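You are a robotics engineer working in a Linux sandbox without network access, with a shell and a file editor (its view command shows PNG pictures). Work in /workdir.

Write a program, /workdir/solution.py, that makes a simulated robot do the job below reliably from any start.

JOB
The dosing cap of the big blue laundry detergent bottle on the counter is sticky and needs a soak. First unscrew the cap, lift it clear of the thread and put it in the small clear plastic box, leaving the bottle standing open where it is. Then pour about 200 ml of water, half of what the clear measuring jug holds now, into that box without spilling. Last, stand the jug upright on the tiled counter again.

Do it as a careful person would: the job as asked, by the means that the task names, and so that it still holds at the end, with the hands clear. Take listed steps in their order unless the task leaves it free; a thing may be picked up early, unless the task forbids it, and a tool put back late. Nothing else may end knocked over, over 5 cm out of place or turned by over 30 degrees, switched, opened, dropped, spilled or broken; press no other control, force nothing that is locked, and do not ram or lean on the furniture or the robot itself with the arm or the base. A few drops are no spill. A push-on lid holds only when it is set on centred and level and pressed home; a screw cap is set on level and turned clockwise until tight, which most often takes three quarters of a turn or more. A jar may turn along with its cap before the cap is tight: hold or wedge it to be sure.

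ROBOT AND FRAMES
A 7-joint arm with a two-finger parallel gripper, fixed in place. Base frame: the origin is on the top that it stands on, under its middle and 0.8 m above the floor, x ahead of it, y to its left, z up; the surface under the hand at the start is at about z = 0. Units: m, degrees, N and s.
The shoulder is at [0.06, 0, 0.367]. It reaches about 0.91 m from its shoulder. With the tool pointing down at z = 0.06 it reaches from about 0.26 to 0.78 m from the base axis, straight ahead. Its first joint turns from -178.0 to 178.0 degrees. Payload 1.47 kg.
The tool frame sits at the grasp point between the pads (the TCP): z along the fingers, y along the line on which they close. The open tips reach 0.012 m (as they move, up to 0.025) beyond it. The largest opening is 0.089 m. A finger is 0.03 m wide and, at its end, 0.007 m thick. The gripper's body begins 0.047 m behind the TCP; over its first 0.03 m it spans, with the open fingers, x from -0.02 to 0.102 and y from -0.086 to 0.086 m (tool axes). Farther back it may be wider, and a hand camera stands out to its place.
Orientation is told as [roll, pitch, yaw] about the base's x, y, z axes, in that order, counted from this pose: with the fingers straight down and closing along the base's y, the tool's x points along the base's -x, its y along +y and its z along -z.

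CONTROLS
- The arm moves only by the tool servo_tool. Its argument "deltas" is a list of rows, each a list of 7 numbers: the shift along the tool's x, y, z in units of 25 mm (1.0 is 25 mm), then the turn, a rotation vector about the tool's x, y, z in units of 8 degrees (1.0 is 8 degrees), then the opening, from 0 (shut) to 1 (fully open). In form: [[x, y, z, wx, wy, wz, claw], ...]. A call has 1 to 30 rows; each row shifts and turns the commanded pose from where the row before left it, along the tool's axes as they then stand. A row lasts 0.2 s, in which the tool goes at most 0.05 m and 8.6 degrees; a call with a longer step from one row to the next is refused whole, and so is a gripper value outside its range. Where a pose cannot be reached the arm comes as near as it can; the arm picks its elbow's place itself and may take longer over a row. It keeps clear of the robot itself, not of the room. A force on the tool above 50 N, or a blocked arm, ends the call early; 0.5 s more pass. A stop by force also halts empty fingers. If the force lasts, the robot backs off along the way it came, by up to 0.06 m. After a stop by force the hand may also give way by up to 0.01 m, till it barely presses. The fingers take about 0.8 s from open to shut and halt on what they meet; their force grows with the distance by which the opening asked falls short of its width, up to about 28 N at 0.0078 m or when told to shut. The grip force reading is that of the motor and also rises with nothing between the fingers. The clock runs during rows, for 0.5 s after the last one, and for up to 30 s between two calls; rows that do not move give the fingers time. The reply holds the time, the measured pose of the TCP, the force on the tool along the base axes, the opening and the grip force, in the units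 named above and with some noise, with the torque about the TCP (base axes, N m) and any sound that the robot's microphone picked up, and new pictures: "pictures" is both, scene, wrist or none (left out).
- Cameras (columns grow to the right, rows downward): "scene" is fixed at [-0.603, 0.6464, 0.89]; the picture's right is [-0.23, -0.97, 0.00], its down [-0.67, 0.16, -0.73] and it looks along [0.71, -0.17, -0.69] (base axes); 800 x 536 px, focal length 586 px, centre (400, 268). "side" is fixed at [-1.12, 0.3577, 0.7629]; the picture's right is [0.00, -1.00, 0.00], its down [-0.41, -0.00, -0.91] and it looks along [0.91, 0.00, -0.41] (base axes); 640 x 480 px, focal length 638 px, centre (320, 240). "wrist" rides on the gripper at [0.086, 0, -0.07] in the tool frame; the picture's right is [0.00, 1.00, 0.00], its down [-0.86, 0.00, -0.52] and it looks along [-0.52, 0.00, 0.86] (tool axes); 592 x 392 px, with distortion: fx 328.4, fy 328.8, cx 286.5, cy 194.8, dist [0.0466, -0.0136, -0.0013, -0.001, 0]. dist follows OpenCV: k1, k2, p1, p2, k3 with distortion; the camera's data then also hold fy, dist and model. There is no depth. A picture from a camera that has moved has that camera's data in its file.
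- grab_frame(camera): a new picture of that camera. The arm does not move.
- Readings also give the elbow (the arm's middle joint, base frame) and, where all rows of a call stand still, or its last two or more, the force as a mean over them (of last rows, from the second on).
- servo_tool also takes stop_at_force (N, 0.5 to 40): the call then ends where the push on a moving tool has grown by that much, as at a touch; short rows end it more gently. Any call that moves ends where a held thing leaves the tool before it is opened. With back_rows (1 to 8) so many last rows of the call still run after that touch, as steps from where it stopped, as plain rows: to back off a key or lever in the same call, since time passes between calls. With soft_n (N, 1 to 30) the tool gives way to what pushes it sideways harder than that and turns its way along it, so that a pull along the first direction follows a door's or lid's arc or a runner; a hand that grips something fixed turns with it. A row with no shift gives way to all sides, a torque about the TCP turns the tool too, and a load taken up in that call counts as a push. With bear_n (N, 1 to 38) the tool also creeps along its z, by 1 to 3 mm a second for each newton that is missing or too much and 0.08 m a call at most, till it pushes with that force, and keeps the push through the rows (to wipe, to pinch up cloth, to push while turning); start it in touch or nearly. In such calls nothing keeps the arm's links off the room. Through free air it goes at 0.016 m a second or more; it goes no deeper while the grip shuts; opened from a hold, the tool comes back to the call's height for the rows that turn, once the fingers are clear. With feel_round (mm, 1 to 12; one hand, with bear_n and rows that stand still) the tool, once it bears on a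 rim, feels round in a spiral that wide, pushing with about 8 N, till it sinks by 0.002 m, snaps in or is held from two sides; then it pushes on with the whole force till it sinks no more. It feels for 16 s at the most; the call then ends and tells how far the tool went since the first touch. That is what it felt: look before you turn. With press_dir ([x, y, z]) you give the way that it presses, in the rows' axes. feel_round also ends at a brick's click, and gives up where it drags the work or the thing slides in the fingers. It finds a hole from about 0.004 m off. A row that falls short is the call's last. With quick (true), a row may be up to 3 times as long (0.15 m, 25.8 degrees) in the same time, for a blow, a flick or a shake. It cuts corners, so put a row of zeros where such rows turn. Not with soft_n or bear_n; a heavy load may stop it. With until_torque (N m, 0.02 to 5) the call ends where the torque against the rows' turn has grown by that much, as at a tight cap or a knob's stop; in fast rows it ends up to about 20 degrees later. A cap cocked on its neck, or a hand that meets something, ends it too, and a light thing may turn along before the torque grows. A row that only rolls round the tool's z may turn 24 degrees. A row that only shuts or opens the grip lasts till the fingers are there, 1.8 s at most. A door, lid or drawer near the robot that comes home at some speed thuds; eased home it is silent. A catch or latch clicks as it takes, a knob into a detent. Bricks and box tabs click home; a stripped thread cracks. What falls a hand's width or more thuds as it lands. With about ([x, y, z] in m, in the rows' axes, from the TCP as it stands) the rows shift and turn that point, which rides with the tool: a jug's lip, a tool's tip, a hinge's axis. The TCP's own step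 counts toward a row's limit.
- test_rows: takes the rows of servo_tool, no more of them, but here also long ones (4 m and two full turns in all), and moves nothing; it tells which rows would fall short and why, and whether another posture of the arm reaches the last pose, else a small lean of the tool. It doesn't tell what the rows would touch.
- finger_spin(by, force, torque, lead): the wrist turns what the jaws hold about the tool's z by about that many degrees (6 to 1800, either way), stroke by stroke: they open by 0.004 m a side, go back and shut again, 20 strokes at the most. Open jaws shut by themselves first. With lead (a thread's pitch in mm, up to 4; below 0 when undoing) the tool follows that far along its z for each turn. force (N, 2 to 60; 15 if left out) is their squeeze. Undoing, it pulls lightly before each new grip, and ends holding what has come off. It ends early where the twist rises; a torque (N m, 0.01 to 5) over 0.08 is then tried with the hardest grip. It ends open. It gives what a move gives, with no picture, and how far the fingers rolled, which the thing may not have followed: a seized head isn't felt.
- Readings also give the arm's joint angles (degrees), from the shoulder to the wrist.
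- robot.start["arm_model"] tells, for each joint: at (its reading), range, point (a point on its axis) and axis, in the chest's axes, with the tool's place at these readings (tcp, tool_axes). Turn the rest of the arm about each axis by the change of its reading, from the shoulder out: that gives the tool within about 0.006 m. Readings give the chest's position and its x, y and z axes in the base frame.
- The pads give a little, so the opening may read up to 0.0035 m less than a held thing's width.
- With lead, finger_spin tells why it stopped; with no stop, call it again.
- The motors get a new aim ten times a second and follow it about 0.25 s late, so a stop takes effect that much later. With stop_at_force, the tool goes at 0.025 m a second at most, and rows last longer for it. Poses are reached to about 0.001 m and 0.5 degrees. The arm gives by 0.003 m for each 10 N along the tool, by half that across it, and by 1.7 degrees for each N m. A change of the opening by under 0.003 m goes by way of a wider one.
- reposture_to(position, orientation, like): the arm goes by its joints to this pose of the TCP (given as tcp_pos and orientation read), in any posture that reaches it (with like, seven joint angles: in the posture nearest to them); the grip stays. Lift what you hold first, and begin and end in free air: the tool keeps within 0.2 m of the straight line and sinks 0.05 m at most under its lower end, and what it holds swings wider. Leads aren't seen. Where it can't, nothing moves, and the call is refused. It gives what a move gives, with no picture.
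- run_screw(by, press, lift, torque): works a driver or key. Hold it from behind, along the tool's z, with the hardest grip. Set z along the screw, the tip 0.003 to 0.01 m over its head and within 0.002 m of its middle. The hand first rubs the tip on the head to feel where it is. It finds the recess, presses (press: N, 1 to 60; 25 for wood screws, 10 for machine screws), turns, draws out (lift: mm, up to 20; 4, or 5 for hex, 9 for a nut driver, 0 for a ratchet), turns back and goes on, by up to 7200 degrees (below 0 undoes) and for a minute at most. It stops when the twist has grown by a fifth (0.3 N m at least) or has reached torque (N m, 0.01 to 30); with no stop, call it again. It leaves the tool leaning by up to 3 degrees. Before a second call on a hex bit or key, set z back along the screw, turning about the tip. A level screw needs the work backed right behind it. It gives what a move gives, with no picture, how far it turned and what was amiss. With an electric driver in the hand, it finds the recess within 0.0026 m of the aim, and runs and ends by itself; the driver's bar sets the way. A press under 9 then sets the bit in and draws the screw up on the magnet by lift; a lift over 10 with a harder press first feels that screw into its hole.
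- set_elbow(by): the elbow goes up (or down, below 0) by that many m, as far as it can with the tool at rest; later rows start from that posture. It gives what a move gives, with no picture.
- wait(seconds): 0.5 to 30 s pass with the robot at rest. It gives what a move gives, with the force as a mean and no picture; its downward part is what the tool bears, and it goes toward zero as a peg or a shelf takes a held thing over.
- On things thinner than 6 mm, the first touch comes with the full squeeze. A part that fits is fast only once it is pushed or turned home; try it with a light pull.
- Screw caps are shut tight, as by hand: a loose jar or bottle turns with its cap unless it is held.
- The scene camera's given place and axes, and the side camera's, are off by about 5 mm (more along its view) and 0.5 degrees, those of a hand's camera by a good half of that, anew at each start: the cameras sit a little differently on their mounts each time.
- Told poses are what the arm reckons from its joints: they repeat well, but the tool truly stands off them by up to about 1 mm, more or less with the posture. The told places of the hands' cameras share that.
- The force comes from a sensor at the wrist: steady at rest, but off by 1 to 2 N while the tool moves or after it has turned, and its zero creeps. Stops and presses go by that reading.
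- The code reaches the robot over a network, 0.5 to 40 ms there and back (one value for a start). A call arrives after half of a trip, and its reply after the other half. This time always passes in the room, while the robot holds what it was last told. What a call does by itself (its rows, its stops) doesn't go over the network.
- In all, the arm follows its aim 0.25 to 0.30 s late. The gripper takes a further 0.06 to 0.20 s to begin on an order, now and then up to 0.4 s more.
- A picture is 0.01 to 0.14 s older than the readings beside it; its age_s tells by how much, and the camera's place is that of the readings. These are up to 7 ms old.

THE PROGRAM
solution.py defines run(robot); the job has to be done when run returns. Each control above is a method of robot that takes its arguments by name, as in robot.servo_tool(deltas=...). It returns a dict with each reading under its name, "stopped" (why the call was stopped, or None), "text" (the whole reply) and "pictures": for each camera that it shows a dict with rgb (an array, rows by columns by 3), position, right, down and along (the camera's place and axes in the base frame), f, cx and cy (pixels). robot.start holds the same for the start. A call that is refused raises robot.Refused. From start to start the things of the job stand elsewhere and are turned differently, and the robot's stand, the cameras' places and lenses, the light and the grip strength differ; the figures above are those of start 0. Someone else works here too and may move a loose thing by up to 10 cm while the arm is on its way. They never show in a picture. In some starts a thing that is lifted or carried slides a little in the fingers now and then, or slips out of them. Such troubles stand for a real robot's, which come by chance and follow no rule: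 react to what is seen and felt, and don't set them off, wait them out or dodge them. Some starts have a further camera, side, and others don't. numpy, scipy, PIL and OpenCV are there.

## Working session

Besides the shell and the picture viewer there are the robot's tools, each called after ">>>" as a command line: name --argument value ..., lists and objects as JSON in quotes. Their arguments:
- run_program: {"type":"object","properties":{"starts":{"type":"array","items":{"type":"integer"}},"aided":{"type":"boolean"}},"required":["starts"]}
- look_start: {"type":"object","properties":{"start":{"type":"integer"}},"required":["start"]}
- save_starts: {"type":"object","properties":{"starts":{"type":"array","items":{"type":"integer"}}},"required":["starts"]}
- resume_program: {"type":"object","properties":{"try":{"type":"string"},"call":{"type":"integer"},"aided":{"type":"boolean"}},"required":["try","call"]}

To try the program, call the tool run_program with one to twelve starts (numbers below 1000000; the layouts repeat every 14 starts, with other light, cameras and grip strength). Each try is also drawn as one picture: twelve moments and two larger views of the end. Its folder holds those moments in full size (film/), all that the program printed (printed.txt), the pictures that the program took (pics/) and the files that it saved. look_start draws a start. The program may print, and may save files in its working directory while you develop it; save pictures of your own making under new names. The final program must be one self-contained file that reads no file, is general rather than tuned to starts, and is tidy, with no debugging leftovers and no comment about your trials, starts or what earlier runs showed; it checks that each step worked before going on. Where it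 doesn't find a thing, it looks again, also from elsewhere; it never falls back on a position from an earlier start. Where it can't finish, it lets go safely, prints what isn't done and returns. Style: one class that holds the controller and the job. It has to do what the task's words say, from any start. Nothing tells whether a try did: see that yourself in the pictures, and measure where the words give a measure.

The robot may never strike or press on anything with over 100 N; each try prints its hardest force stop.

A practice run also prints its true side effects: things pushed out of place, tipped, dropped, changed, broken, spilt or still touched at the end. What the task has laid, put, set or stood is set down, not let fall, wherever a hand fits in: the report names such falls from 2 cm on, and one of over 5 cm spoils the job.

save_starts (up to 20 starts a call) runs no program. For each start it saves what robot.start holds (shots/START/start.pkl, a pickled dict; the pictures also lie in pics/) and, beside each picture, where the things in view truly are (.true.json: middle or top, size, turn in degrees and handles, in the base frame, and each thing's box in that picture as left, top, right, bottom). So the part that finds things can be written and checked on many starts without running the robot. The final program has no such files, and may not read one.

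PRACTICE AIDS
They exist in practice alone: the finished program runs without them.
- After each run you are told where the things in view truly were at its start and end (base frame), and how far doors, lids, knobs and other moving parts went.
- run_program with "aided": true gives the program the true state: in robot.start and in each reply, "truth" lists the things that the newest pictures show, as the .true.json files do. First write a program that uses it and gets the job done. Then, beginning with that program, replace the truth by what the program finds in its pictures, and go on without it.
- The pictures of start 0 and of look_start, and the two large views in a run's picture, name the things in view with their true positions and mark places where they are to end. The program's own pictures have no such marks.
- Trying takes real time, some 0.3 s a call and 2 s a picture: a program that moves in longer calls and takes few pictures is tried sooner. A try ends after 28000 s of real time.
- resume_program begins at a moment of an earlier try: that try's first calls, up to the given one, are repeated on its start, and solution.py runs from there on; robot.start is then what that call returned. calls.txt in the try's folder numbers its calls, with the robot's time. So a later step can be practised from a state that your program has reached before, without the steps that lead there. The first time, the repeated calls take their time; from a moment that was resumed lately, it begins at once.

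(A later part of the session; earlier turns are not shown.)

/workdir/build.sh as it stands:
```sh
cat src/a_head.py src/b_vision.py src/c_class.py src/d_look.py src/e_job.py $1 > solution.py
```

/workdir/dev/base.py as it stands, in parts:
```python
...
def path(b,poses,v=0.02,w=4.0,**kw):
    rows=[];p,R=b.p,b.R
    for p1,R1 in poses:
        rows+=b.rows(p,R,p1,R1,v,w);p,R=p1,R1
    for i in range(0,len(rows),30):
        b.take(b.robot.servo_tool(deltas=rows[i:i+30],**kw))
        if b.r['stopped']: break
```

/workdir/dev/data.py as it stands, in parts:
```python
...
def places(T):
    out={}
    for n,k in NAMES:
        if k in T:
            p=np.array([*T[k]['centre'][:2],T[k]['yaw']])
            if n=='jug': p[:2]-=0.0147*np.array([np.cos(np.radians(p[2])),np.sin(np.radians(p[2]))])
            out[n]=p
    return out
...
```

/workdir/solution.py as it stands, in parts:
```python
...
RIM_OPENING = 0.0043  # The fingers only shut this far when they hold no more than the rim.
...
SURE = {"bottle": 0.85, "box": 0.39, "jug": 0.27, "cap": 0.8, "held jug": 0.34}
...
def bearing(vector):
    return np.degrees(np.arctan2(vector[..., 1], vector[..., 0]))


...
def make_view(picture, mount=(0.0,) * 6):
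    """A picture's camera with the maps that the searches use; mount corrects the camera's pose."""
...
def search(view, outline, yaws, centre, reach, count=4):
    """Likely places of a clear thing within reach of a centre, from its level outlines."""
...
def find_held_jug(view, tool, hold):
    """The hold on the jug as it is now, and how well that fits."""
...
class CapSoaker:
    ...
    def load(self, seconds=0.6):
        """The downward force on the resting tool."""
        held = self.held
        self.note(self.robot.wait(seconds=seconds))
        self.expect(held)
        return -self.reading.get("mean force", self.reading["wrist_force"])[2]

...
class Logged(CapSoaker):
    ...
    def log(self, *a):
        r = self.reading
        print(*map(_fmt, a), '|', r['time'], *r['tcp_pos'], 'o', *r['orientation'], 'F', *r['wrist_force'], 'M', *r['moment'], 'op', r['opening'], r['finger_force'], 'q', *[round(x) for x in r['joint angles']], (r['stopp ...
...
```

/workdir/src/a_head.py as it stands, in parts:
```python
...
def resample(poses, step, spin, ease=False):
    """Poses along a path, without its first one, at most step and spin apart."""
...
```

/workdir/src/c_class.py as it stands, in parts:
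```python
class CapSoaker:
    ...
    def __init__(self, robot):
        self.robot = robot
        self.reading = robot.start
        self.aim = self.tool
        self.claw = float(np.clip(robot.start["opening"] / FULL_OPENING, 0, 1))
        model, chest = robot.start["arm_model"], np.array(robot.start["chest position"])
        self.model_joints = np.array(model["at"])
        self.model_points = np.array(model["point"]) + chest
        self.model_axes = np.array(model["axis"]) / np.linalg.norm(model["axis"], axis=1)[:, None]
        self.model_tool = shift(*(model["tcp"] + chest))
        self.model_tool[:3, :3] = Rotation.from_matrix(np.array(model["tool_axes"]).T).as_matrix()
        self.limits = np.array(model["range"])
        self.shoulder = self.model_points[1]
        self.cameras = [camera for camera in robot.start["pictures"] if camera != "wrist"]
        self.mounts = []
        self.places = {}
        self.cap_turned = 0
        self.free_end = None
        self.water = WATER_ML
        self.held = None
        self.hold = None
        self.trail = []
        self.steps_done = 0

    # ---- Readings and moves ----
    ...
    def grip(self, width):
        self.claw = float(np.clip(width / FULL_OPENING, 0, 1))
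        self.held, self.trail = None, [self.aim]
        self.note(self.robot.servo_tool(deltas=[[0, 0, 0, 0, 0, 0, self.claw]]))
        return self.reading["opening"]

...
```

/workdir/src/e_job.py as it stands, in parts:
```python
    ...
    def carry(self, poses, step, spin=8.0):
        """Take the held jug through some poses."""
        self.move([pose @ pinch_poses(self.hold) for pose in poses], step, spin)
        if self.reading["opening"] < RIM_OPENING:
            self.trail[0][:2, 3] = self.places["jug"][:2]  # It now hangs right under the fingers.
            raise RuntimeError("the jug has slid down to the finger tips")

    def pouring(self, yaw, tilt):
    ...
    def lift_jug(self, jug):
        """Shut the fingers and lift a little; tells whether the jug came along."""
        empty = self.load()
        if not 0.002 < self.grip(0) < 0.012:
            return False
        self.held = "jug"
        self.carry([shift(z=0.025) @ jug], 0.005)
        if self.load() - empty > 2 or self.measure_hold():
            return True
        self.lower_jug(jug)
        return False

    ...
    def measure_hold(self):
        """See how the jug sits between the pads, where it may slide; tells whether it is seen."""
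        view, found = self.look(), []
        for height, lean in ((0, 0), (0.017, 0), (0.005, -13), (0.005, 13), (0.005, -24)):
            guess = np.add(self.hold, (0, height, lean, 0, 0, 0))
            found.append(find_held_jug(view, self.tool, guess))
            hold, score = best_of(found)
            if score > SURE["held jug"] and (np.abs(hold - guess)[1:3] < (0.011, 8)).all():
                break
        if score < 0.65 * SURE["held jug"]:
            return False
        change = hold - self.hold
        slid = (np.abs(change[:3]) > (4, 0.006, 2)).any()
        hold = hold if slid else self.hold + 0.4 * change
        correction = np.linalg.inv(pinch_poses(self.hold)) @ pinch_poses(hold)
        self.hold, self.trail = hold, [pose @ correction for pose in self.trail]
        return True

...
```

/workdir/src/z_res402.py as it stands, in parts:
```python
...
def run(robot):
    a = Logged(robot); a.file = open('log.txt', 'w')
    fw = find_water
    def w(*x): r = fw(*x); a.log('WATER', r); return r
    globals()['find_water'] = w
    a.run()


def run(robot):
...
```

```bash
cd /workdir; cat > dev/t_hang.py <<'E'
import sys,pickle,time,glob
sys.path.insert(0,'/workdir')
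import numpy as np
import solution as S
from multiprocessing import Pool
def job(a):
    f,h,l=a
    d=pickle.load(open(f,'rb')); v=S.make_view(d['pic'],d['mount'])
    p=pickle.load(open(f.replace('_wrist.pkl','.pinch'),'rb'))[0]
    around=S.bearing(p[:3,3]+0.01*p[:3,2])
    t=time.process_time()
    r=S.find_held_jug(v,d['tool'],np.array([around,h,l,0,0,-np.copysign(90,around)]))
    return f,h,l,np.round(r[0]*(1,1000,1,1000,1,1),1),round(r[1],3),round(time.process_time()-t,2)
fs=['runs/043_start507/21_wrist.pkl','runs/043_start507/23_wrist.pkl']+[f.replace('.pinch','_wrist.pkl') for f in sorted(glob.glob('runs/025_start2/*.pinch'))[:2]]
with Pool(4) as P:
    for r in P.map(job,[(f,h,l) for f in fs for h in (0.113,0.13,0.15,0.165) for l in (12,25,38)]): print(*r)
E
python3 dev/t_hang.py
python3 - <<'E'
import glob,re,collections
import numpy as np
firsts=[];alls=[]
for f in sorted(glob.glob('/workdir/runs/0*/log.txt')):
    if int(f.split('/')[3][:3])<28: continue
    best=None;k=0
    for l in open(f):
        w=l.split()
        if w[0]=='plan_pour': k=0
        if w[0]=='PINCH': best=max(best or 0,float(w[1])); continue
        if best:
            (firsts if k==0 else alls).append((best,f.split('/')[3],k)); k+=1; best=None
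print(len(firsts),sorted(firsts)[:12]); print(len(alls),sorted(alls)[:20])
E
```

```text
runs/043_start507/21_wrist.pkl 0.113 12 [ 93.3 113.3  13.4   0.5   0.  -89.2] 0.164 1.86
runs/043_start507/21_wrist.pkl 0.113 25 [ 92.1 113.5  32.3   2.   -2.  -89.6] 0.233 1.21
runs/043_start507/21_wrist.pkl 0.113 38 [ 9.360e+01  1.127e+02  4.090e+01  5.000e-01  1.000e-01 -9.100e+01] 0.286 1.26
runs/043_start507/21_wrist.pkl 0.13 12 [ 94.  130.1  20.1   0.6  -0.3 -88.3] 0.174 2.1
runs/043_start507/21_wrist.pkl 0.13 25 [ 91.7 130.   25.   -1.7  -0.3 -90.3] 0.208 1.32
runs/043_start507/21_wrist.pkl 0.13 38 [ 91.3 130.1  37.9   0.7   0.2 -90.3] 0.241 1.39
runs/043_start507/21_wrist.pkl 0.15 12 [ 91.9 149.9  10.9   0.9   0.4 -89.7] 0.141 2.8
runs/043_start507/21_wrist.pkl 0.15 25 [ 89.8 152.5  25.2   0.9   1.9 -92. ] 0.19 1.78
runs/043_start507/21_wrist.pkl 0.15 38 [ 90.3 150.5  38.4   0.6   0.2 -90.9] 0.222 1.38
runs/043_start507/21_wrist.pkl 0.165 12 [ 91.9 164.2  13.3   0.3  -0.7 -92. ] 0.099 3.01
runs/043_start507/21_wrist.pkl 0.165 25 [ 91.6 164.9  26.6   2.5   1.2 -92. ] 0.131 2.61
runs/043_start507/21_wrist.pkl 0.165 38 [ 9.020e+01  1.652e+02  3.750e+01  6.000e-01  1.000e-01 -9.140e+01] 0.176 1.6
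runs/043_start507/23_wrist.pkl 0.113 12 [ 89.8 114.7  15.    1.4  -0.2 -88.3] 0.18 1.61
runs/043_start507/23_wrist.pkl 0.113 25 [ 89.8 111.   31.7   1.    0.  -88.5] 0.224 1.0
runs/043_start507/23_wrist.pkl 0.113 38 [ 91.  112.5  38.    1.    0.  -89. ] 0.277 0.92
runs/043_start507/23_wrist.pkl 0.13 12 [ 93.5 143.2  18.9   1.   -0.2 -88. ] 0.194 1.55
runs/043_start507/23_wrist.pkl 0.13 25 [ 9.010e+01  1.368e+02  3.010e+01  1.000e+00 -1.000e-01 -8.870e+01] 0.223 1.23
runs/043_start507/23_wrist.pkl 0.13 38 [ 9.230e+01  1.366e+02  4.030e+01  1.200e+00  1.000e-01 -8.990e+01] 0.29 1.06
runs/043_start507/23_wrist.pkl 0.15 12 [ 91.5 150.1  18.3   1.4  -0.  -89.4] 0.149 2.26
runs/043_start507/23_wrist.pkl 0.15 25 [ 90.4 150.9  25.2   1.6  -1.9 -89.2] 0.188 1.41
runs/043_start507/23_wrist.pkl 0.15 38 [ 9.100e+01  1.468e+02  3.840e+01  1.500e+00  1.000e-01 -8.890e+01] 0.263 1.11
runs/043_start507/23_wrist.pkl 0.165 12 [ 90.9 166.2  18.1   1.9   2.  -91.2] 0.147 2.18
runs/043_start507/23_wrist.pkl 0.165 25 [ 88.4 165.8  23.7   1.8   2.  -89.7] 0.141 1.94
runs/043_start507/23_wrist.pkl 0.165 38 [ 91.4 164.8  38.8  -1.4  -0.9 -88.5] 0.165 1.45
runs/025_start2/23_wrist.pkl 0.113 12 [ 9.260e+01  1.131e+02  1.160e+01  6.000e-01  1.000e-01 -8.810e+01] 0.153 1.39
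runs/025_start2/23_wrist.pkl 0.113 25 [ 92.1 119.6  32.6   1.4  -2.  -88.2] 0.22 0.93
runs/025_start2/23_wrist.pkl 0.113 38 [ 89.4 116.9  38.5   0.3   0.5 -91.2] 0.247 0.92
runs/025_start2/23_wrist.pkl 0.13 12 [ 91.3 128.2  11.9   0.5   0.6 -90.2] 0.139 1.57
runs/025_start2/23_wrist.pkl 0.13 25 [ 89.3 129.4  32.2   1.4  -2.  -88.7] 0.199 1.05
runs/025_start2/23_wrist.pkl 0.13 38 [ 92.6 141.7  39.    0.5   0.7 -88.8] 0.246 1.06
runs/025_start2/23_wrist.pkl 0.15 12 [ 9.100e+01  1.519e+02  1.240e+01  6.000e-01  1.000e-01 -8.920e+01] 0.137 1.92
runs/025_start2/23_wrist.pkl 0.15 25 [ 91.9 151.   25.4   0.4   1.5 -90.4] 0.191 1.43
runs/025_start2/23_wrist.pkl 0.15 38 [ 88.7 149.6  38.1   0.8   0.6 -88.2] 0.235 1.37
runs/025_start2/23_wrist.pkl 0.165 12 [ 91.2 164.3  11.    1.5  -2.  -92. ] 0.107 2.33
runs/025_start2/23_wrist.pkl 0.165 25 [ 90.8 164.7  24.7  -0.2  -0.9 -91.7] 0.161 1.78
runs/025_start2/23_wrist.pkl 0.165 38 [ 9.22e+01  1.65e+02  4.02e+01  1.00e-01  2.00e-01 -8.82e+01] 0.209 1.65
runs/025_start2/25_wrist.pkl 0.113 12 [ 9.040e+01  1.134e+02  1.760e+01  7.000e-01  1.000e-01 -8.800e+01] 0.147 1.37
runs/025_start2/25_wrist.pkl 0.113 25 [ 87.7 114.7  28.3   1.7  -1.8 -89.8] 0.174 1.02
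runs/025_start2/25_wrist.pkl 0.113 38 [ 90.7 116.9  38.9   0.4   0.4 -88. ] 0.25 1.13
runs/025_start2/25_wrist.pkl 0.13 12 [ 8.850e+01  1.299e+02  1.270e+01  7.000e-01  1.000e-01 -8.870e+01] 0.143 1.67
runs/025_start2/25_wrist.pkl 0.13 25 [ 88.7 132.7  29.4   1.1  -2.  -90.2] 0.188 1.36
runs/025_start2/25_wrist.pkl 0.13 38 [ 87.  128.7  37.7   0.4   0.4 -88. ] 0.222 1.02
runs/025_start2/25_wrist.pkl 0.15 12 [ 89.9 149.1  14.    0.4  -0.9 -88.7] 0.113 2.3
runs/025_start2/25_wrist.pkl 0.15 25 [ 90.3 150.1  26.4  -1.7   0.8 -88.6] 0.141 1.67
runs/025_start2/25_wrist.pkl 0.15 38 [ 91.8 149.6  38.3  -1.8  -0.5 -88.1] 0.18 1.47
runs/025_start2/25_wrist.pkl 0.165 12 [ 91.  165.   11.5   0.9   1.1 -89.8] 0.114 2.33
runs/025_start2/25_wrist.pkl 0.165 25 [ 89.5 165.4  24.6   0.2  -0.6 -88.3] 0.117 1.76
runs/025_start2/25_wrist.pkl 0.165 38 [ 88.8 164.   37.5  -2.2  -0.5 -88.3] 0.142 1.46
56 [(0.275, '043_start507', 0), (0.341, '040_start402', 0), (0.407, '028_start307', 0), (0.414, '043_start509', 0), (0.416, '043_start502', 0), (0.423, '037_start402', 0), (0.439, '033_start313', 0), (0.44, '042_start402', 0), (0.442, '043_start503', 0), (0.445, '033_start312', 0), (0.446, '037_start321', 0), (0.455, '033_start321', 0)]
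279 [(0.236, '037_start402', 2), (0.239, '042_start402', 1), (0.253, '033_start313', 2), (0.256, '033_start313', 3), (0.276, '037_start402', 1), (0.287, '037_start402', 3), (0.29, '043_start507', 1), (0.291, '043_start509', 2), (0.298, '037_start313', 3), (0.303, '037_start313', 4), (0.311, '037_start313', 5), (0.313, '037_start313', 2), (0.33, '037_start402', 4), (0.332, '043_start509', 3), (0.343, '033_start313', 4), (0.346, '040_start402', 3), (0.359, '040_start402', 2), (0.36, '033_start314', 2), (0.362, '037_start404', 2), (0.365, '028_start302', 2)]
```

```bash
cd /workdir; cp -r src dev/src_043; python3 - <<'E'
import re
p='src/e_job.py'; s=open(p).read()
s=s.replace('''        if self.reading["opening"] < RIM_OPENING:
            self.trail[0][:2, 3] = self.places["jug"][:2]  # It now hangs right under the fingers.
            raise RuntimeError("the jug has slid down to the finger tips")
''','''        if self.reading["opening"] < max(RIM_OPENING, 0.7 * self.pinch_width):
            self.trail[0][:2, 3] = self.places["jug"][:2]  # It now hangs right under the fingers.
            raise RuntimeError("the jug has slid down to the finger tips")
        if self.reading["wrist_force"][2] + self.tare > 2.5:
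            raise RuntimeError("the jug bears on something")
''')
s=s.replace('''        empty = self.load()
        if not 0.002 < self.grip(0) < 0.012:
            return False
''','''        self.tare = self.load()
        self.pinch_width = self.grip(0)
        if not 0.002 < self.pinch_width < 0.012:
            return False
''')
s=s.replace("if self.load() - empty > 2 or","if self.load() - self.tare > 2 or")
s=s.replace('''        if score < 0.65 * SURE["held jug"]:
''','''        firm = self.reading["opening"] > 0.8 * self.pinch_width
        if score < SURE["held jug"] * (0.65 if firm else 0.9):
''')
open(p,'w').write(s)
p='src/c_class.py'; s=open(p).read()
s=s.replace('''        self.hold = None
''','''        self.hold = None
        self.pinch_width = 0.0
        self.tare = 0.0
''')
s=s.rstrip('\n')+'\n'
open(p,'w').write(s)
E
diff -r dev/src_043 src; sh build.sh src/z_log.py; grep -n -B3 -A2 -- '---- Looking' solution.py; python3 - <<'E'
import glob,re
# the largest upward force after a carry in all holds so far, relative to the reading before the grip
out=[]
for f in sorted(glob.glob('/workdir/runs/0*/log.txt')):
    if int(f.split('/')[3][:3])<28: continue
    pl=on=False; tare=0
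    for l in open(f):
        w=l.split()
        if w[0]=='plan_pour': pl=True
        if not pl: continue
        if w[0]=='load' and not on: tare=float(w[w.index('->')+1])
        if l.startswith('grip 0 '): on=True
        elif w[0]=='grip': on=False
        if on and w[0]=='follow' and 'stop_at_force' not in l:
            out.append((round(float(re.search(r' F \S+ \S+ (\S+)',l)[1])+tare,1),f.split('/')[3],l.split('|')[1].split()[0]))
print(len(out),sorted(out)[-12:])
E
```

```text
diff -r dev/src_043/c_class.py src/c_class.py
24a25,26
>         self.pinch_width = 0.0
>         self.tare = 0.0
274d275
< 
diff -r dev/src_043/e_job.py src/e_job.py
207c207
<         if self.reading["opening"] < RIM_OPENING:
---
>         if self.reading["opening"] < max(RIM_OPENING, 0.7 * self.pinch_width):
209a210,211
>         if self.reading["wrist_force"][2] + self.tare > 2.5:
>             raise RuntimeError("the jug bears on something")
303,304c305,307
<         empty = self.load()
<         if not 0.002 < self.grip(0) < 0.012:
---
>         self.tare = self.load()
>         self.pinch_width = self.grip(0)
>         if not 0.002 < self.pinch_width < 0.012:
308c311
<         if self.load() - empty > 2 or self.measure_hold():
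---
>         if self.load() - self.tare > 2 or self.measure_hold():
326c329,330
<         if score < 0.65 * SURE["held jug"]:
---
>         firm = self.reading["opening"] > 0.8 * self.pinch_width
>         if score < SURE["held jug"] * (0.65 if firm else 0.9):
865-                + 2 * np.clip(0.7 - self.elbow_room(joints) / 0.05, 0, 1.5) ** 2)
866-        return np.where(solved & (strain < 1) & (room > margin) & (stray < 0.04), cost, np.inf)
867-
868:    # ---- Looking ----
869-
870-    def look(self, camera="wrist"):
656 [(-1.8, '033_start321', '173.7'), (-1.6, '037_start321', '190.9'), (-1.4, '037_start321', '181.2'), (-1.3, '043_start511', '176.1'), (-1.1, '043_start502', '174.6'), (-1.1, '043_start502', '184.7'), (-0.8, '043_start511', '194.2'), (-0.5, '043_start511', '184.2'), (-0.2, '043_start507', '180.7'), (0.4, '037_start404', '143.4'), (5.1, '043_start507', '160.4'), (5.9, '043_start507', '179.5')]
```

```bash
cd /workdir; awk '/^plan_pour/{p=1} p' runs/043_start511/log.txt | grep -E '^(follow|load|grip)' | cut -c1-190 | head -40
```

```text
grip 0.034 -> 0.033 | 129.8 0.24 0.1548 0.2398 o 0.0 20.0 110.2 F -0.7 0.3 0.4 M -0.01 -0.1 0.03 op 0.0334 0.0 q 63 -32 -8 160 -22 66 138 
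follow (T(0.240 0.155 0.400)) 0.040 8.000 -> True | 131.8 0.2401 0.1546 0.4003 o 0.0 20.0 110.2 F -0.4 0.6 -0.1 M -0.08 -0.07 0.01 op 0.0334 0.0 q 63 -40 -4 139 -18 94 131 
follow (T(0.300 0.159 0.201)) 0.040 8.000 -> True | 139.5 0.3005 0.1582 0.2004 o -4.1 11.9 -29.3 F 1.9 1.1 -1.6 M -0.17 0.36 0.07 op 0.0334 0.0 q 29 -16 -1 155 10 51 -130 
follow (T(0.297 0.161 0.186)) 0.015 8.000 -> True | 142.4 0.2989 0.1612 0.1864 o -4.0 11.8 -29.3 F 1.9 1.4 -1.2 M -0.22 0.33 0.08 op 0.0334 0.1 q 30 -14 -1 156 10 48 -130 
follow (T(0.283 0.163 0.123)) (stop_at_force 4) -> True | 145.5 0.2848 0.1628 0.1227 o -4.0 11.8 -29.3 F -0.2 0.1 -0.1 M 0.0 -0.03 0.0 op 0.0334 0.0 q 32 -3 0 160 15 33 -133 
load -> 0.050 | 146.6 0.285 0.1628 0.1229 o -4.0 11.7 -29.3 F 0.0 -0.3 0.0 M 0.04 0.0 -0.01 op 0.0334 0.0 q 32 -3 0 160 15 33 -133 
grip 0 -> 0.006 | 148.0 0.285 0.1627 0.1228 o -3.6 11.7 -29.2 F 0.1 -0.4 -0.1 M 0.23 -0.11 0.01 op 0.0061 28.1 q 32 -3 0 160 16 33 -133 
follow (T(0.283 0.163 0.148)) 0.005 8.000 -> True | 150.1 0.2848 0.1634 0.1484 o -4.0 11.6 -29.3 F 0.0 0.0 -5.7 M 0.28 -0.15 -0.01 op 0.0061 27.8 q 31 -9 0 159 13 39 -130 
load -> 5.550 | 151.2 0.2846 0.1633 0.1482 o -4.0 11.7 -29.3 F -0.1 0.1 -5.6 M 0.25 -0.15 0.01 op 0.0061 27.9 q 31 -9 0 159 13 39 -130 
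follow (T(0.283 0.163 0.233)) 0.012 8.000 -> True | 153.8 0.2843 0.1638 0.2334 o -4.0 11.7 -29.2 F 0.0 0.2 -5.8 M 0.25 -0.14 0.0 op 0.0061 28.0 q 30 -23 0 154 10 58 -126 
follow (T(0.394 0.193 0.233)) 0.020 5 -> True | 157.3 0.395 0.1937 0.2332 o -3.9 11.8 -93.7 F -1.8 -1.6 -4.7 M 0.21 -0.6 -0.09 op 0.0061 27.1 q 22 -9 2 144 18 44 -75 
follow (T(0.391 0.202 0.189)) 0.010 3 -> True | 163.4 0.3929 0.2026 0.1898 o 10.5 -27.5 -96.2 F -1.4 -0.7 -2.7 M 0.58 -0.38 0.09 op 0.0061 28.2 q 28 8 16 132 -33 59 -20 
follow (T(0.389 0.208 0.181)) 0.010 1.500 -> True | 167.5 0.3908 0.2092 0.1824 o 14.5 -35.1 -98.3 F -1.1 -0.7 -2.6 M 0.65 -0.3 0.11 op 0.0061 28.3 q 32 15 17 128 -38 67 -12 
load -> 2.640 | 168.6 0.3908 0.2088 0.1826 o 14.5 -35.1 -98.4 F -1.5 -0.6 -2.7 M 0.64 -0.35 0.14 op 0.0061 27.9 q 32 15 17 128 -38 67 -12 
follow (T(0.386 0.221 0.176)) 0.010 0.400 -> True | 176.1 0.3872 0.2216 0.1763 o 21.2 -45.6 -102.8 F -0.9 -0.4 -1.4 M 0.69 -0.18 0.11 op 0.0065 28.3 q 37 25 19 119 -43 81 -5 
load 3 -> 1.350 | 179.7 0.3877 0.2218 0.1763 o 21.2 -45.7 -102.8 F -1.2 -0.4 -1.0 M 0.67 -0.2 0.14 op 0.0065 27.5 q 37 25 19 119 -43 81 -5 
follow (T(0.385 0.225 0.179)) 0.010 0.400 -> True | 184.2 0.3863 0.226 0.1804 o 23.3 -48.7 -104.3 F -1.2 -0.5 -0.6 M 0.69 -0.18 0.16 op 0.0065 28.3 q 39 27 19 116 -44 85 -4 
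load 5 -> 0.070 | 189.8 0.3863 0.2259 0.1803 o 23.2 -48.7 -104.3 F -0.8 -0.3 0.0 M 0.68 -0.11 0.09 op 0.0065 27.1 q 39 27 19 116 -44 85 -4 
follow (T(0.390 0.204 0.185)) 0.010 3 -> True | 194.2 0.3926 0.2046 0.1854 o 12.5 -30.6 -97.2 F -1.2 -0.6 -0.8 M 0.48 -0.25 0.1 op 0.0065 27.5 q 27 11 19 131 -36 62 -16 
follow (T(0.393 0.193 0.233)) 0.010 3 -> True | 200.3 0.3957 0.1936 0.2331 o -3.4 11.8 -94.3 F -1.4 -1.6 -3.3 M 0.24 -0.42 -0.07 op 0.0061 28.4 q 20 -9 5 145 19 43 -75 
follow (T(0.284 0.163 0.233)) 0.020 5 -> True | 203.8 0.2858 0.163 0.2325 o -3.4 11.4 -29.9 F 0.3 0.1 -3.7 M 0.16 -0.03 0.01 op 0.0061 27.5 q 28 -23 2 155 11 58 -127 
follow (T(0.284 0.163 0.158)) 0.012 8.000 -> True | 206.2 0.2861 0.1631 0.1573 o -3.4 11.4 -29.9 F 0.0 -0.1 -3.5 M 0.18 -0.08 0.0 op 0.0061 27.4 q 29 -11 2 160 13 41 -130 
follow (T(0.284 0.163 0.137)) 0.005 2 -> True | 210.0 0.2864 0.1634 0.1372 o -3.4 11.4 -29.9 F 0.2 0.1 -3.6 M 0.15 -0.05 0.0 op 0.0061 27.9 q 29 -6 2 160 15 36 -131 
follow (T(0.284 0.163 0.102)) 0.003 (stop_at_force 4) -> False | 211.9 0.2865 0.1638 0.1231 o -3.4 11.3 -29.9 F 0.1 -0.1 -2.9 M 0.2 -0.1 -0.01 op 0.0061 27.3 q 30 -3 3 160 16 32 -132 stopped
grip 0.034 -> 0.034 | 213.2 0.2863 0.1638 0.123 o -3.5 11.3 -29.9 F -0.2 -0.2 -0.1 M 0.03 -0.02 -0.01 op 0.0338 0.0 q 30 -3 3 160 16 33 -132 
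follow (T(0.302 0.160 0.201)) 0.020 8.000 -> True | 215.0 0.3027 0.16 0.2019 o -3.4 11.3 -30.0 F -0.4 0.0 0.2 M 0.0 -0.07 0.0 op 0.0338 0.1 q 27 -16 1 155 11 51 -129 
grip 0.089 -> 0.088 | 216.3 0.3028 0.1601 0.2015 o -3.4 11.3 -29.9 F 0.0 -0.6 0.0 M 0.08 0.01 -0.01 op 0.0885 0.0 q 27 -16 1 155 11 50 -129 
follow (T(0.303 0.160 0.400)) 0.040 8.000 -> True | 218.4 0.3032 0.1593 0.3994 o -3.3 11.3 -29.9 F -0.1 -0.6 -0.2 M 0.09 -0.01 -0.02 op 0.0885 0.0 q 27 -30 0 131 8 87 -124 
follow (T(0.207 0.172 0.280)) 0.040 8.000 -> True | 225.5 0.2061 0.1728 0.28 o 0.1 30.2 130.5 F -2.6 -1.2 1.6 M 0.29 -0.31 0.2 op 0.0885 0.1 q 71 -36 3 158 -24 77 132 
follow (T(0.244 0.157 0.240)) 0.040 8.000 -> True | 229.0 0.243 0.1566 0.24 o 0.0 19.9 109.8 F -2.2 -0.9 1.8 M 0.25 -0.31 0.11 op 0.0885 0.2 q 63 -31 -8 160 -22 65 138 
follow (T(0.243 0.157 0.400)) 0.040 8.000 -> True | 232.8 0.2427 0.1562 0.4002 o 0.0 19.9 109.5 F -2.4 -1.1 1.4 M 0.26 -0.34 0.12 op 0.0885 0.0 q 63 -39 -4 138 -18 94 131 
```

>>> run_program --starts '[507]'

```text
start 507: the program ran to its end; ended at 211 s after 102 calls; force stops 0; side effects: none; picture: runs/044_start507/film.png
truly, at the start (base frame, m): laundry detergent middle [0.259, 0.137, 0.142], turned 141.0 degrees; lid middle [0.259, 0.137, 0.267], turned 141.0 degrees; clear plastic box middle [0.313, 0.347, 0.03], turned 12.0 degrees; measuring jug middle [0.628, 0.082, 0.073], turned -87.0 degrees; tiled counter top [0.65, 0.29, 0.0], turned 0.0 degrees; spray head middle [0.017, 0.469, 0.305], turned to 0.0 degrees (shut -25.0, open 30.0); tap gooseneck middle [0.006, 0.566, 0.404], turned to 0.0 degrees (shut -20.0, open 15.0); tap spout middle [-0.005, 0.66, 0.303], turned to 0.0 degrees (shut -70.0, open 70.0); tap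 lever middle [0.027, 0.66, 0.212], turned to 0.0 degrees (shut 0.0, open 90.0)
truly, at the end (base frame, m): laundry detergent middle [0.258, 0.137, 0.142], turned 142.0 degrees; lid middle [0.308, 0.365, 0.028], turned 88.0 degrees; clear plastic box middle [0.314, 0.348, 0.03], turned 12.0 degrees; measuring jug middle [0.63, 0.08, 0.073], turned -87.0 degrees; tiled counter top [0.65, 0.29, 0.0], turned 0.0 degrees; right insole heel middle [0.719, 0.181, 0.003], turned to 0.0 degrees (shut -75.0, open 75.0)
truly, parts that move: spray head turns from -25 (shut) to 30 (open) degrees: 0 at the start, 0 to 0 on the way, 0 at the end; tap gooseneck turns from -20 (shut) to 15 (open) degrees: 0 at the start, 0 to 0 on the way, 0 at the end; tap spout turns from -70 (shut) to 70 (open) degrees: 0 at the start, 0 to 0 on the way, 0 at the end; tap lever turns from 0 (shut) to 90 (open) degrees: 0 at the start, 0 to 0 on the way, 0 at the end; right insole toe turns from -75 (shut) to 75 (open) degrees: -0 at the start, -0 to -0 on the way, -0 at the end; right insole heel turns from -75 (shut) to 75 (open) degrees: 0 at the start, 0 to 0 on the way, 0 at the end
Done: the cap soaks in about 202 ml and the jug stands again.
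```

```bash
cd /workdir; sed -i 's/self.tare > 2.5:/self.tare > 3.5:/' src/e_job.py; cat src/z_res402.py; sed -n 78,100p runs/043_start507/calls.txt | cut -c1-160; grep -n plan_pour runs/043_start507/log.txt | cut -c1-120
```

```text
import pickle, time
def _fmt(x):
    if isinstance(x, dict): return 'view'
    if isinstance(x, (float, np.floating)): return f'{x:.3f}'
    if isinstance(x, np.ndarray): return 'T' + _fmt(tuple(x[:3, 3])) if x.shape == (4, 4) else _fmt(tuple(x))
    if isinstance(x, (list, tuple)): return '(' + ' '.join(map(_fmt, x if len(x) < 8 and not (len(x) > 1 and getattr(x[1], 'shape', 0) == (4, 4)) else x[-1:])) + ')'
    return str(x)
class Logged(CapSoaker):
    n = 0
    def log(self, *a):
        r = self.reading
        print(*map(_fmt, a), '|', r['time'], *r['tcp_pos'], 'o', *r['orientation'], 'F', *r['wrist_force'], 'M', *r['moment'], 'op', r['opening'], r['finger_force'], 'q', *[round(x) for x in r['joint angles']], (r['stopped'] or '')[:70], file=self.file, flush=True)
    def look(self, camera='wrist'):
        grab = self.robot.grab_frame; got = {}
        class R:
            def grab_frame(s, camera): got.update(grab(camera=camera)); return got
        robot, self.robot = self.robot, R()
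        v = CapSoaker.look(self, camera); self.robot = robot; self.n += 1
        pickle.dump(dict(pic=got['pictures'][camera], tool=self.tool, held=self.held, places=dict(self.places), water=self.water, mount=np.median(self.mounts, 0) if camera == 'wrist' and self.mounts else np.zeros(6), truth=got.get('truth')), open(f'{self.n:02d}_{camera}.pkl', 'wb'))
        self.log('look', self.n, camera)
        return v
    def measure_hold(self):
        real = find_held_jug
        def f(v, tool, hold):
            found, score = real(v, tool, hold)
            self.log('PINCH', score, tuple(found * (1, 1000, 1, 1000, 1, 1)), 'tilt', np.degrees(np.arccos((tool @ np.linalg.inv(pinch_poses(found)))[2, 2])))
            pickle.dump((pinch_poses(hold), pinch_poses(found)), open(f'{self.n:02d}.pinch', 'wb'))
            return found, score
        globals()['find_held_jug'] = f
        try: return CapSoaker.measure_hold(self)
        finally: globals()['find_held_jug'] = real
def _wrap(name):
    def f(self, *a, **k):
        r = getattr(CapSoaker, name)(self, *a, **k); self.log(name, *a, *k.items(), '->', r); return r
    setattr(Logged, name, f)
for _n in 'sightings still_there follow grip load reposture twist plan_stroke plan_pour bottle_turn read_jug box_in_place sidesteps cap_in_box locate'.split(): _wrap(_n)
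def run(robot):
    a = Logged(robot); a.file = open('log.txt', 'w')
    fw = find_water
    def w(*x): r = fw(*x); a.log('WATER', r); return r
    globals()['find_water'] = w
    a.run()


def run(robot):
    from numpy import array
    robot.start = dict(robot.start); robot.start.setdefault('arm_model', {'at': [8.68, -58.57, 5.71, 180.95, 5.32, 78.14, -9.3], 'range': [[-175.0, 175.0], [-116.0, 118.0], [-175.0, 175.0], [-3.0, 181.0], [-175.0, 175.0], [-95.0, 178.0], [-175.0, 175.0]], 'point': [[0.06, 0.0, 0.0], [0.06, 0.0, 0.0], [-0.1871, -0.0377, 0.1528], [-0.161, -0.0284, 0.1974], [0.1647, 0.0285, 0.0791], [0.1647, 0.0285, 0.0791], [0.2016, 0.0334, -0.0384]], 'axis': [[0.0, 0.0, 1.0], [-0.1509, 0.9886, 0.0], [-0.8435, -0.1287, 0.5215], [-0.2014, 0.9758, -0.0849], [0.8352, 0.1258, -0.5354], [-0.1532, 0.9882, -0.0067], [-0.3454, -0.0599, -0.9365]], 'slides': [False, False, False, False, False, False, False], 'tcp': [0.1498, 0.0244, -0.1786], 'tool_axes': [[0.8889, 0.299, -0.347], [0.3008, -0.9524, -0.05], [-0.3454, -0.0599, -0.9365]]}); robot.start['pictures'] = dict(scene=0, side=0)
    a = Logged(robot); a.file = open('log.txt', 'w')
    a.places = {'bottle': array([ 0.58149368,  0.50967281, 48.        ]), 'box': array([ 0.661  ,  0.17025, 57.6    ]), 'jug': array([0.2003 , 0.14025, 6.     ]), 'cap': array([0.67634044, 0.15787968, 0.        ])}; a.mounts = [array([ 0.000375, -0.0003  , -0.00045 ,  0.      ,  0.      ,  0.0625  ])] * 3
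    a.claw, a.held, a.steps_done = 0.0, 'jug', 2
    box = standing(a.places['box']); a.free_end = -np.copysign(1, a.cap_in_box()[1]) * box[:2, 1]
    a.clutter = lambda yaw, views: float(yaw != 120)
    a.hold, route, yaw = a.plan_pour([]); del a.clutter
    skip = [1, 1]
    def carry(*x):
        skip.pop()
        if not skip: del a.carry
    a.carry = carry
    a.trail = [p @ pinch_poses(a.hold) for p in [route[0]] + resample(route, 0.02, 5)]
    take, read, loc = a.take_jug, a.read_jug, a.locate
    def t(): a.take_jug, a.read_jug, a.locate = take, read, loc; return route, yaw
    a.take_jug, a.read_jug, a.locate = t, lambda: 400, lambda *x: None
    a.find_things = a.put_cap_in_box = lambda: None
    if robot.start['time'] > 200:
        a.box_in_place = lambda jug: False
        real = a.check_hold
        def first():
            hold = np.array([83, 0.1408, -0.8, -0.0008, 0.6, -88])
            c = np.linalg.inv(pinch_poses(a.hold)) @ pinch_poses(hold); a.hold, a.trail = hold, [p @ c for p in a.trail]
            a.water, a.steps_done = 200, 3
            def second(): a.check_hold = real; raise RuntimeError('made-up fault')
            a.check_hold = second
        a.check_hold = first
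    a.run()
78 170.8 s servo_tool
79 171.9 s wait
80 178.5 s servo_tool
81 179.5 s servo_tool
82 180.7 s servo_tool
83 181.9 s servo_tool
84 183.7 s servo_tool
85 185.4 s servo_tool
86 187.0 s servo_tool
87 189.2 s reposture_to
88 190.8 s servo_tool
89 190.8 s grab_frame
90 192.6 s grab_frame
91 194.7 s grab_frame
92 199.7 s servo_tool
93 199.7 s grab_frame
94 203.7 s reposture_to
95 205.0 s reposture_to
96 207.8 s servo_tool
97 207.8 s grab_frame
98 209.9 s servo_tool
99 212.0 s servo_tool
100 212.0 s grab_frame
97:plan_pour (view) -> ((92 0.113 25 0 0 -90) (T(0.382 0.254 0.110)) 315) | 119.4 0.5832 0.0885 0.2401 o 0.3 20.0 -170.2
164:plan_pour (view) -> ((92 0.113 25 0 0 -90) (T(0.366 0.271 0.110)) 330) | 212.0 0.3079 0.3556 0.2804 o 0.2 10.0 -125.
```

```bash
cd /workdir; sed -n 64,78p runs/043_start507/calls.txt | cut -c1-160; python3 - <<'E'
import pickle,re
d=pickle.load(open('runs/043_start507/21_wrist.pkl','rb'))
s=open('src/z_res402.py').read()
s=s[:s.index("    if robot.start['time'] > 200")]+"    a.run()\n"
s=re.sub(r"    a.places = .*\n", lambda m: f"    a.places = {' '.join(repr(d['places']).split())}; a.mounts = [{' '.join(repr(d['mount']).split())}] * 3\n", s)
s=s.replace("yaw != 120","yaw != 315").replace("a.steps_done = 0.0, 'jug', 2","a.steps_done = 0.0, 'jug', 2; a.pinch_width = 0.0068")
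s=s.replace("    a.carry = carry\n","").replace("resample(route, 0.02, 5)","resample(route[:5], 0.012, 5)")
open('src/z_res507.py','w').write(s)
print(s[-1500:])
E
sh build.sh src/z_res507.py
```

```text
64 128.7 s servo_tool
65 128.7 s grab_frame
66 132.1 s servo_tool
67 135.2 s servo_tool
68 136.4 s wait
69 137.7 s servo_tool
70 139.9 s servo_tool
71 141.0 s wait
72 143.6 s servo_tool
73 148.0 s servo_tool
74 148.0 s grab_frame
75 155.5 s grab_frame
76 160.4 s servo_tool
77 160.5 s grab_frame
78 170.8 s servo_tool
 [[0.0, 0.0, 1.0], [-0.1509, 0.9886, 0.0], [-0.8435, -0.1287, 0.5215], [-0.2014, 0.9758, -0.0849], [0.8352, 0.1258, -0.5354], [-0.1532, 0.9882, -0.0067], [-0.3454, -0.0599, -0.9365]], 'slides': [False, False, False, False, False, False, False], 'tcp': [0.1498, 0.0244, -0.1786], 'tool_axes': [[0.8889, 0.299, -0.347], [0.3008, -0.9524, -0.05], [-0.3454, -0.0599, -0.9365]]}); robot.start['pictures'] = dict(scene=0, side=0)
    a = Logged(robot); a.file = open('log.txt', 'w')
    a.places = {'bottle': array([2.53242460e-01, 1.33011547e-01, 1.46000000e+02]), 'box': array([ 0.315 , 0.34675, 12.6 ]), 'jug': array([ 0.62785, 0.0977 , -87.75 ]), 'cap': array([0.31000741, 0.36297817, 0. ])}; a.mounts = [array([ 0.002775, 0.003525, -0.0003 , 0. , 0. , -0.125 ])] * 3
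    a.claw, a.held, a.steps_done = 0.0, 'jug', 2; a.pinch_width = 0.0068
    box = standing(a.places['box']); a.free_end = -np.copysign(1, a.cap_in_box()[1]) * box[:2, 1]
    a.clutter = lambda yaw, views: float(yaw != 315)
    a.hold, route, yaw = a.plan_pour([]); del a.clutter
    skip = [1, 1]
    def carry(*x):
        skip.pop()
        if not skip: del a.carry
    a.trail = [p @ pinch_poses(a.hold) for p in [route[0]] + resample(route[:5], 0.012, 5)]
    take, read, loc = a.take_jug, a.read_jug, a.locate
    def t(): a.take_jug, a.read_jug, a.locate = take, read, loc; return route, yaw
    a.take_jug, a.read_jug, a.locate = t, lambda: 400, lambda *x: None
    a.find_things = a.put_cap_in_box = lambda: None
    a.run()
```

>>> resume_program --try "043_start507" --call 72

```text
start 507: the program ran to its end; ended at 272 s after 62 calls; force stops 0; side effects: none; picture: runs/045_start507/film.png
truly, at the start (base frame, m): laundry detergent middle [0.259, 0.137, 0.142], turned 141.0 degrees; lid middle [0.259, 0.137, 0.267], turned 141.0 degrees; clear plastic box middle [0.313, 0.347, 0.03], turned 12.0 degrees; measuring jug middle [0.628, 0.082, 0.073], turned -87.0 degrees; tiled counter top [0.65, 0.29, 0.0], turned 0.0 degrees; spray head middle [0.017, 0.469, 0.305], turned to 0.0 degrees (shut -25.0, open 30.0); tap gooseneck middle [0.006, 0.566, 0.404], turned to 0.0 degrees (shut -20.0, open 15.0); tap spout middle [-0.005, 0.66, 0.303], turned to 0.0 degrees (shut -70.0, open 70.0); tap lever middle [0.027, 0.66, 0.212], turned to 0.0 degrees (shut 0.0, open 90.0)
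truly, at the end (base frame, m): laundry detergent middle [0.257, 0.136, 0.142], turned 145.0 degrees; lid middle [0.311, 0.365, 0.028], turned 89.0 degrees; clear plastic box middle [0.314, 0.348, 0.03], turned 12.0 degrees; measuring jug middle [0.618, 0.076, 0.073], turned -76.0 degrees; tiled counter top [0.65, 0.29, 0.0], turned 0.0 degrees; right insole heel middle [0.719, 0.181, 0.003], turned to 0.0 degrees (shut -75.0, open 75.0)
truly, parts that move: spray head turns from -25 (shut) to 30 (open) degrees: 0 at the start, 0 to 0 on the way, 0 at the end; tap gooseneck turns from -20 (shut) to 15 (open) degrees: 0 at the start, 0 to 0 on the way, 0 at the end; tap spout turns from -70 (shut) to 70 (open) degrees: 0 at the start, 0 to 0 on the way, 0 at the end; tap lever turns from 0 (shut) to 90 (open) degrees: 0 at the start, 0 to 0 on the way, 0 at the end; right insole toe turns from -75 (shut) to 75 (open) degrees: -0 at the start, -0 to -0 on the way, -0 at the end; right insole heel turns from -75 (shut) to 75 (open) degrees: 0 at the start, 0 to 0 on the way, 0 at the end; dial turns from 0 (shut) to 355 (open) degrees: 0 at the start, 0 to 0 on the way, 0 at the end
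Looking again: the jug has slid down to the finger tips.
Done: the cap soaks in about 210 ml and the jug stands again.
```

```bash
cd /workdir; head -14 runs/045_start507/log.txt | cut -c1-230
```

```text
cap_in_box -> (-0.001 0.017) | 143.6 0.6827 0.0976 0.2328 o -4.4 24.7 -87.7 F -0.1 0.3 -5.6 M 0.03 -0.13 0.0 op 0.0044 26.3 q -13 42 20 77 12 68 -96 
plan_pour () -> ((92 0.113 25 0 0 -90) (T(0.382 0.254 0.110)) 315) | 143.6 0.6827 0.0976 0.2328 o -4.4 24.7 -87.7 F -0.1 0.3 -5.6 M 0.03 -0.13 0.0 op 0.0044 26.3 q -13 42 20 77 12 68 -96 
cap_in_box -> (-0.001 0.017) | 143.6 0.6827 0.0976 0.2328 o -4.4 24.7 -87.7 F -0.1 0.3 -5.6 M 0.03 -0.13 0.0 op 0.0044 26.3 q -13 42 20 77 12 68 -96 
follow (T(0.683 0.098 0.232)) 0.012 8.000 -> True | 146.2 0.6827 0.0967 0.2314 o -4.4 24.8 -87.7 F 0.1 0.0 -5.8 M 0.07 -0.11 0.01 op 0.0044 26.3 q -13 42 20 77 12 68 -96 
follow (T(0.628 0.098 0.222)) 0.020 3 -> True | 148.6 0.6276 0.097 0.2223 o -4.3 24.8 -87.7 F 0.1 0.0 -5.8 M 0.05 -0.09 0.01 op 0.0044 27.1 q -17 32 22 96 16 60 -99 
follow (T(0.628 0.098 0.112)) (stop_at_force 4) -> False | 150.7 0.6278 0.0978 0.1943 o -4.4 24.7 -87.7 F 0.1 -0.2 -4.2 M 0.0 -0.16 -0.01 op 0.0044 26.0 q -16 34 22 97 15 56 -100 stopped in row 2: the force on the tool changed by 
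grip 0.029 -> 0.029 | 151.9 0.6282 0.0979 0.195 o -4.3 24.7 -87.7 F 1.3 0.4 1.2 M 0.0 -0.1 -0.01 op 0.0293 0.7 q -16 34 22 97 15 56 -100 
follow (T(0.634 0.069 0.258)) 0.020 -> True | 153.7 0.6339 0.0677 0.2577 o -4.4 24.7 -87.7 F -0.2 0.0 0.0 M 0.0 -0.02 0.0 op 0.0289 0.1 q -19 30 22 91 15 66 -100 
follow (T(0.634 0.068 0.400)) 0.040 8.000 -> True | 155.4 0.6335 0.0666 0.3992 o -4.4 24.7 -87.7 F -0.4 0.2 -0.1 M -0.03 -0.05 -0.01 op 0.0289 0.0 q -19 26 22 74 15 86 -94 
grip 0.089 -> 0.089 | 156.8 0.6334 0.0664 0.4001 o -4.4 24.7 -87.7 F -0.2 0.1 0.0 M -0.01 -0.02 -0.01 op 0.0887 0.1 q -19 26 22 74 15 86 -94 
follow (T(0.586 0.090 0.280)) 0.040 8.000 -> True | 160.1 0.586 0.0897 0.2802 o -0.4 20.0 -170.1 F 0.4 0.3 0.0 M -0.01 0.03 -0.01 op 0.0887 0.0 q -8 4 18 128 -1 28 0 
look 1 wrist | 160.1 0.586 0.0897 0.2802 o -0.4 20.0 -170.1 F 0.4 0.3 0.0 M -0.01 0.03 -0.01 op 0.0887 0.0 q -8 4 18 128 -1 28 0 
sightings jug view (0.628 0.098 -87.750) 0.350 -> (((0.614 0.092 -78.000) 0.508) ((0.629 0.086 -75.000) 0.112) ((0.642 0.108 82.500) 0.095) ((0.617 0.065 -135.000) 0.089)) | 160.1 0.586 0.0897 0.2802 o -0.4 20.0 -170.1 F 0.4 0.3 0
locate jug 0.280 -> view | 160.1 0.586 0.0897 0.2802 o -0.4 20.0 -170.1 F 0.4 0.3 0.0 M -0.01 0.03 -0.01 op 0.0887 0.0 q -8 4 18 128 -1 28 0 
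```

View /workdir/runs/045_start507/film.png

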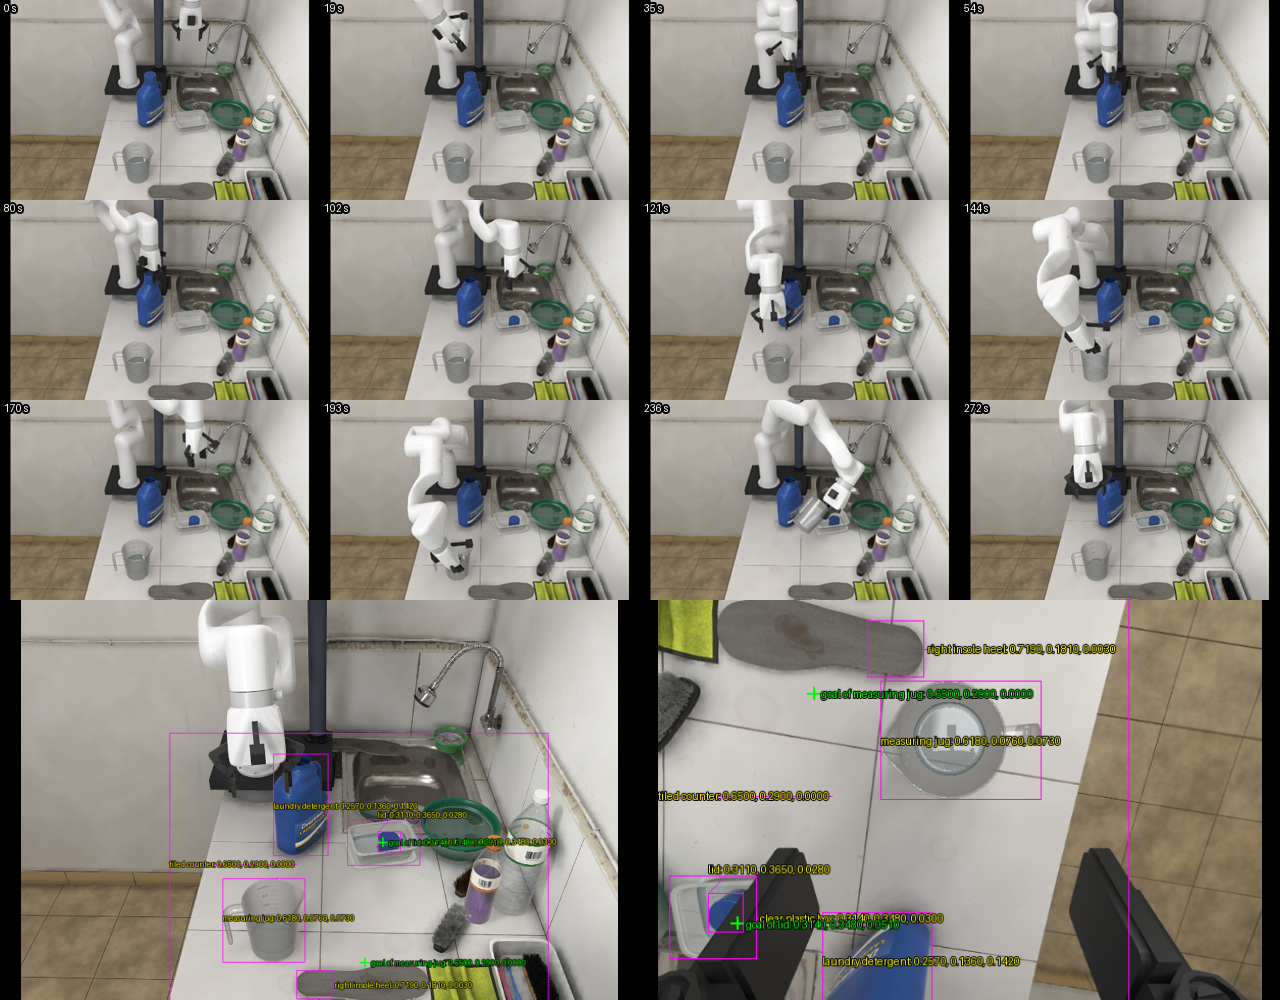

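```bash
cd /workdir; sh build.sh; wc -l solution.py; awk 'length>100' solution.py | wc -l; python3 -m pyflakes solution.py 2>&1 | head; python3 - <<'E'
import ast,re
s=open('/workdir/solution.py').read(); t=ast.parse(s)
names=[n.name for n in ast.walk(t) if isinstance(n,(ast.FunctionDef,ast.ClassDef))]
names+=[x.id for n in t.body if isinstance(n,ast.Assign) for x in n.targets]
print('unused:',[n for n in names if len(re.findall(r'\b'+n+r'\b',s))<2 and n!='__init__'])
print('classes:',[n.name for n in ast.walk(t) if isinstance(n,ast.ClassDef)])
print([l for l in s.split('\n') if re.search(r'open\(|pickle|truth|\btrial|\bstart \d|earlier run',l)])
print([l.strip() for l in s.split('\n') if 'print(' in l])
E
grep -n '#' solution.py; cp solution.py dev/solution_046.py
```

```text
1488 solution.py
0
python3.13: No module named pyflakes
unused: []
classes: ['CapSoaker']
[]
['print(f"Looking again: {trouble}.")', 'print(f"Done: the cap soaks in about {poured:.0f} ml and the jug stands again.")', 'print(f"Stopped: {trouble}. Not done: {\', \'.join(STEPS[self.steps_done:])}.")', 'print(f"The hand could not draw back: {further}.")']
13:# Lengths are in m and angles in degrees. A pose is a 4 x 4 matrix in the base frame; the place
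14:# of a thing that stands on the counter is (x, y, yaw).
34:# The jug's frame sits under its axis, with x towards the handle and the spout on the other side.
45:RIM_OPENING = 0.0043  # The fingers only shut this far when they hold no more than the rim.
48:POUR_HEAD = 2.85  # The flow dies down while the water still stands this much tilt over the lip.
50:# For each thing: the height to look at, and the score from which a sighting counts as sure.
54:# An upright block is (x, y, yaw, half length, half width, corner radius, top).
58:# Balls (x, y, z, radius) that cover the wrist, the gripper's body and its camera, in tool axes.
64:# The outline of a fully open finger as the hand's camera sees it, in tool axes.
70:# Corners of a wedge that covers the shut fingers, in tool axes.
560:    foot = foot[~in_mouth(view, jug, foot[:, 0])]  # Under water it isn't where it seems to be.
621:    # ---- Readings and moves ----
749:    # ---- The arm's kinematics and its room to move ----
868:    # ---- Looking ----
958:    # ---- The cap ----
1065:        if self.cap_turned > THREAD_TURN:  # A cap that fell back on its neck jams till it's seated.
1159:    # ---- The jug ----
1165:            self.trail[0][:2, 3] = self.places["jug"][:2]  # It now hangs right under the fingers.
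1430:    # ---- The job ----
```

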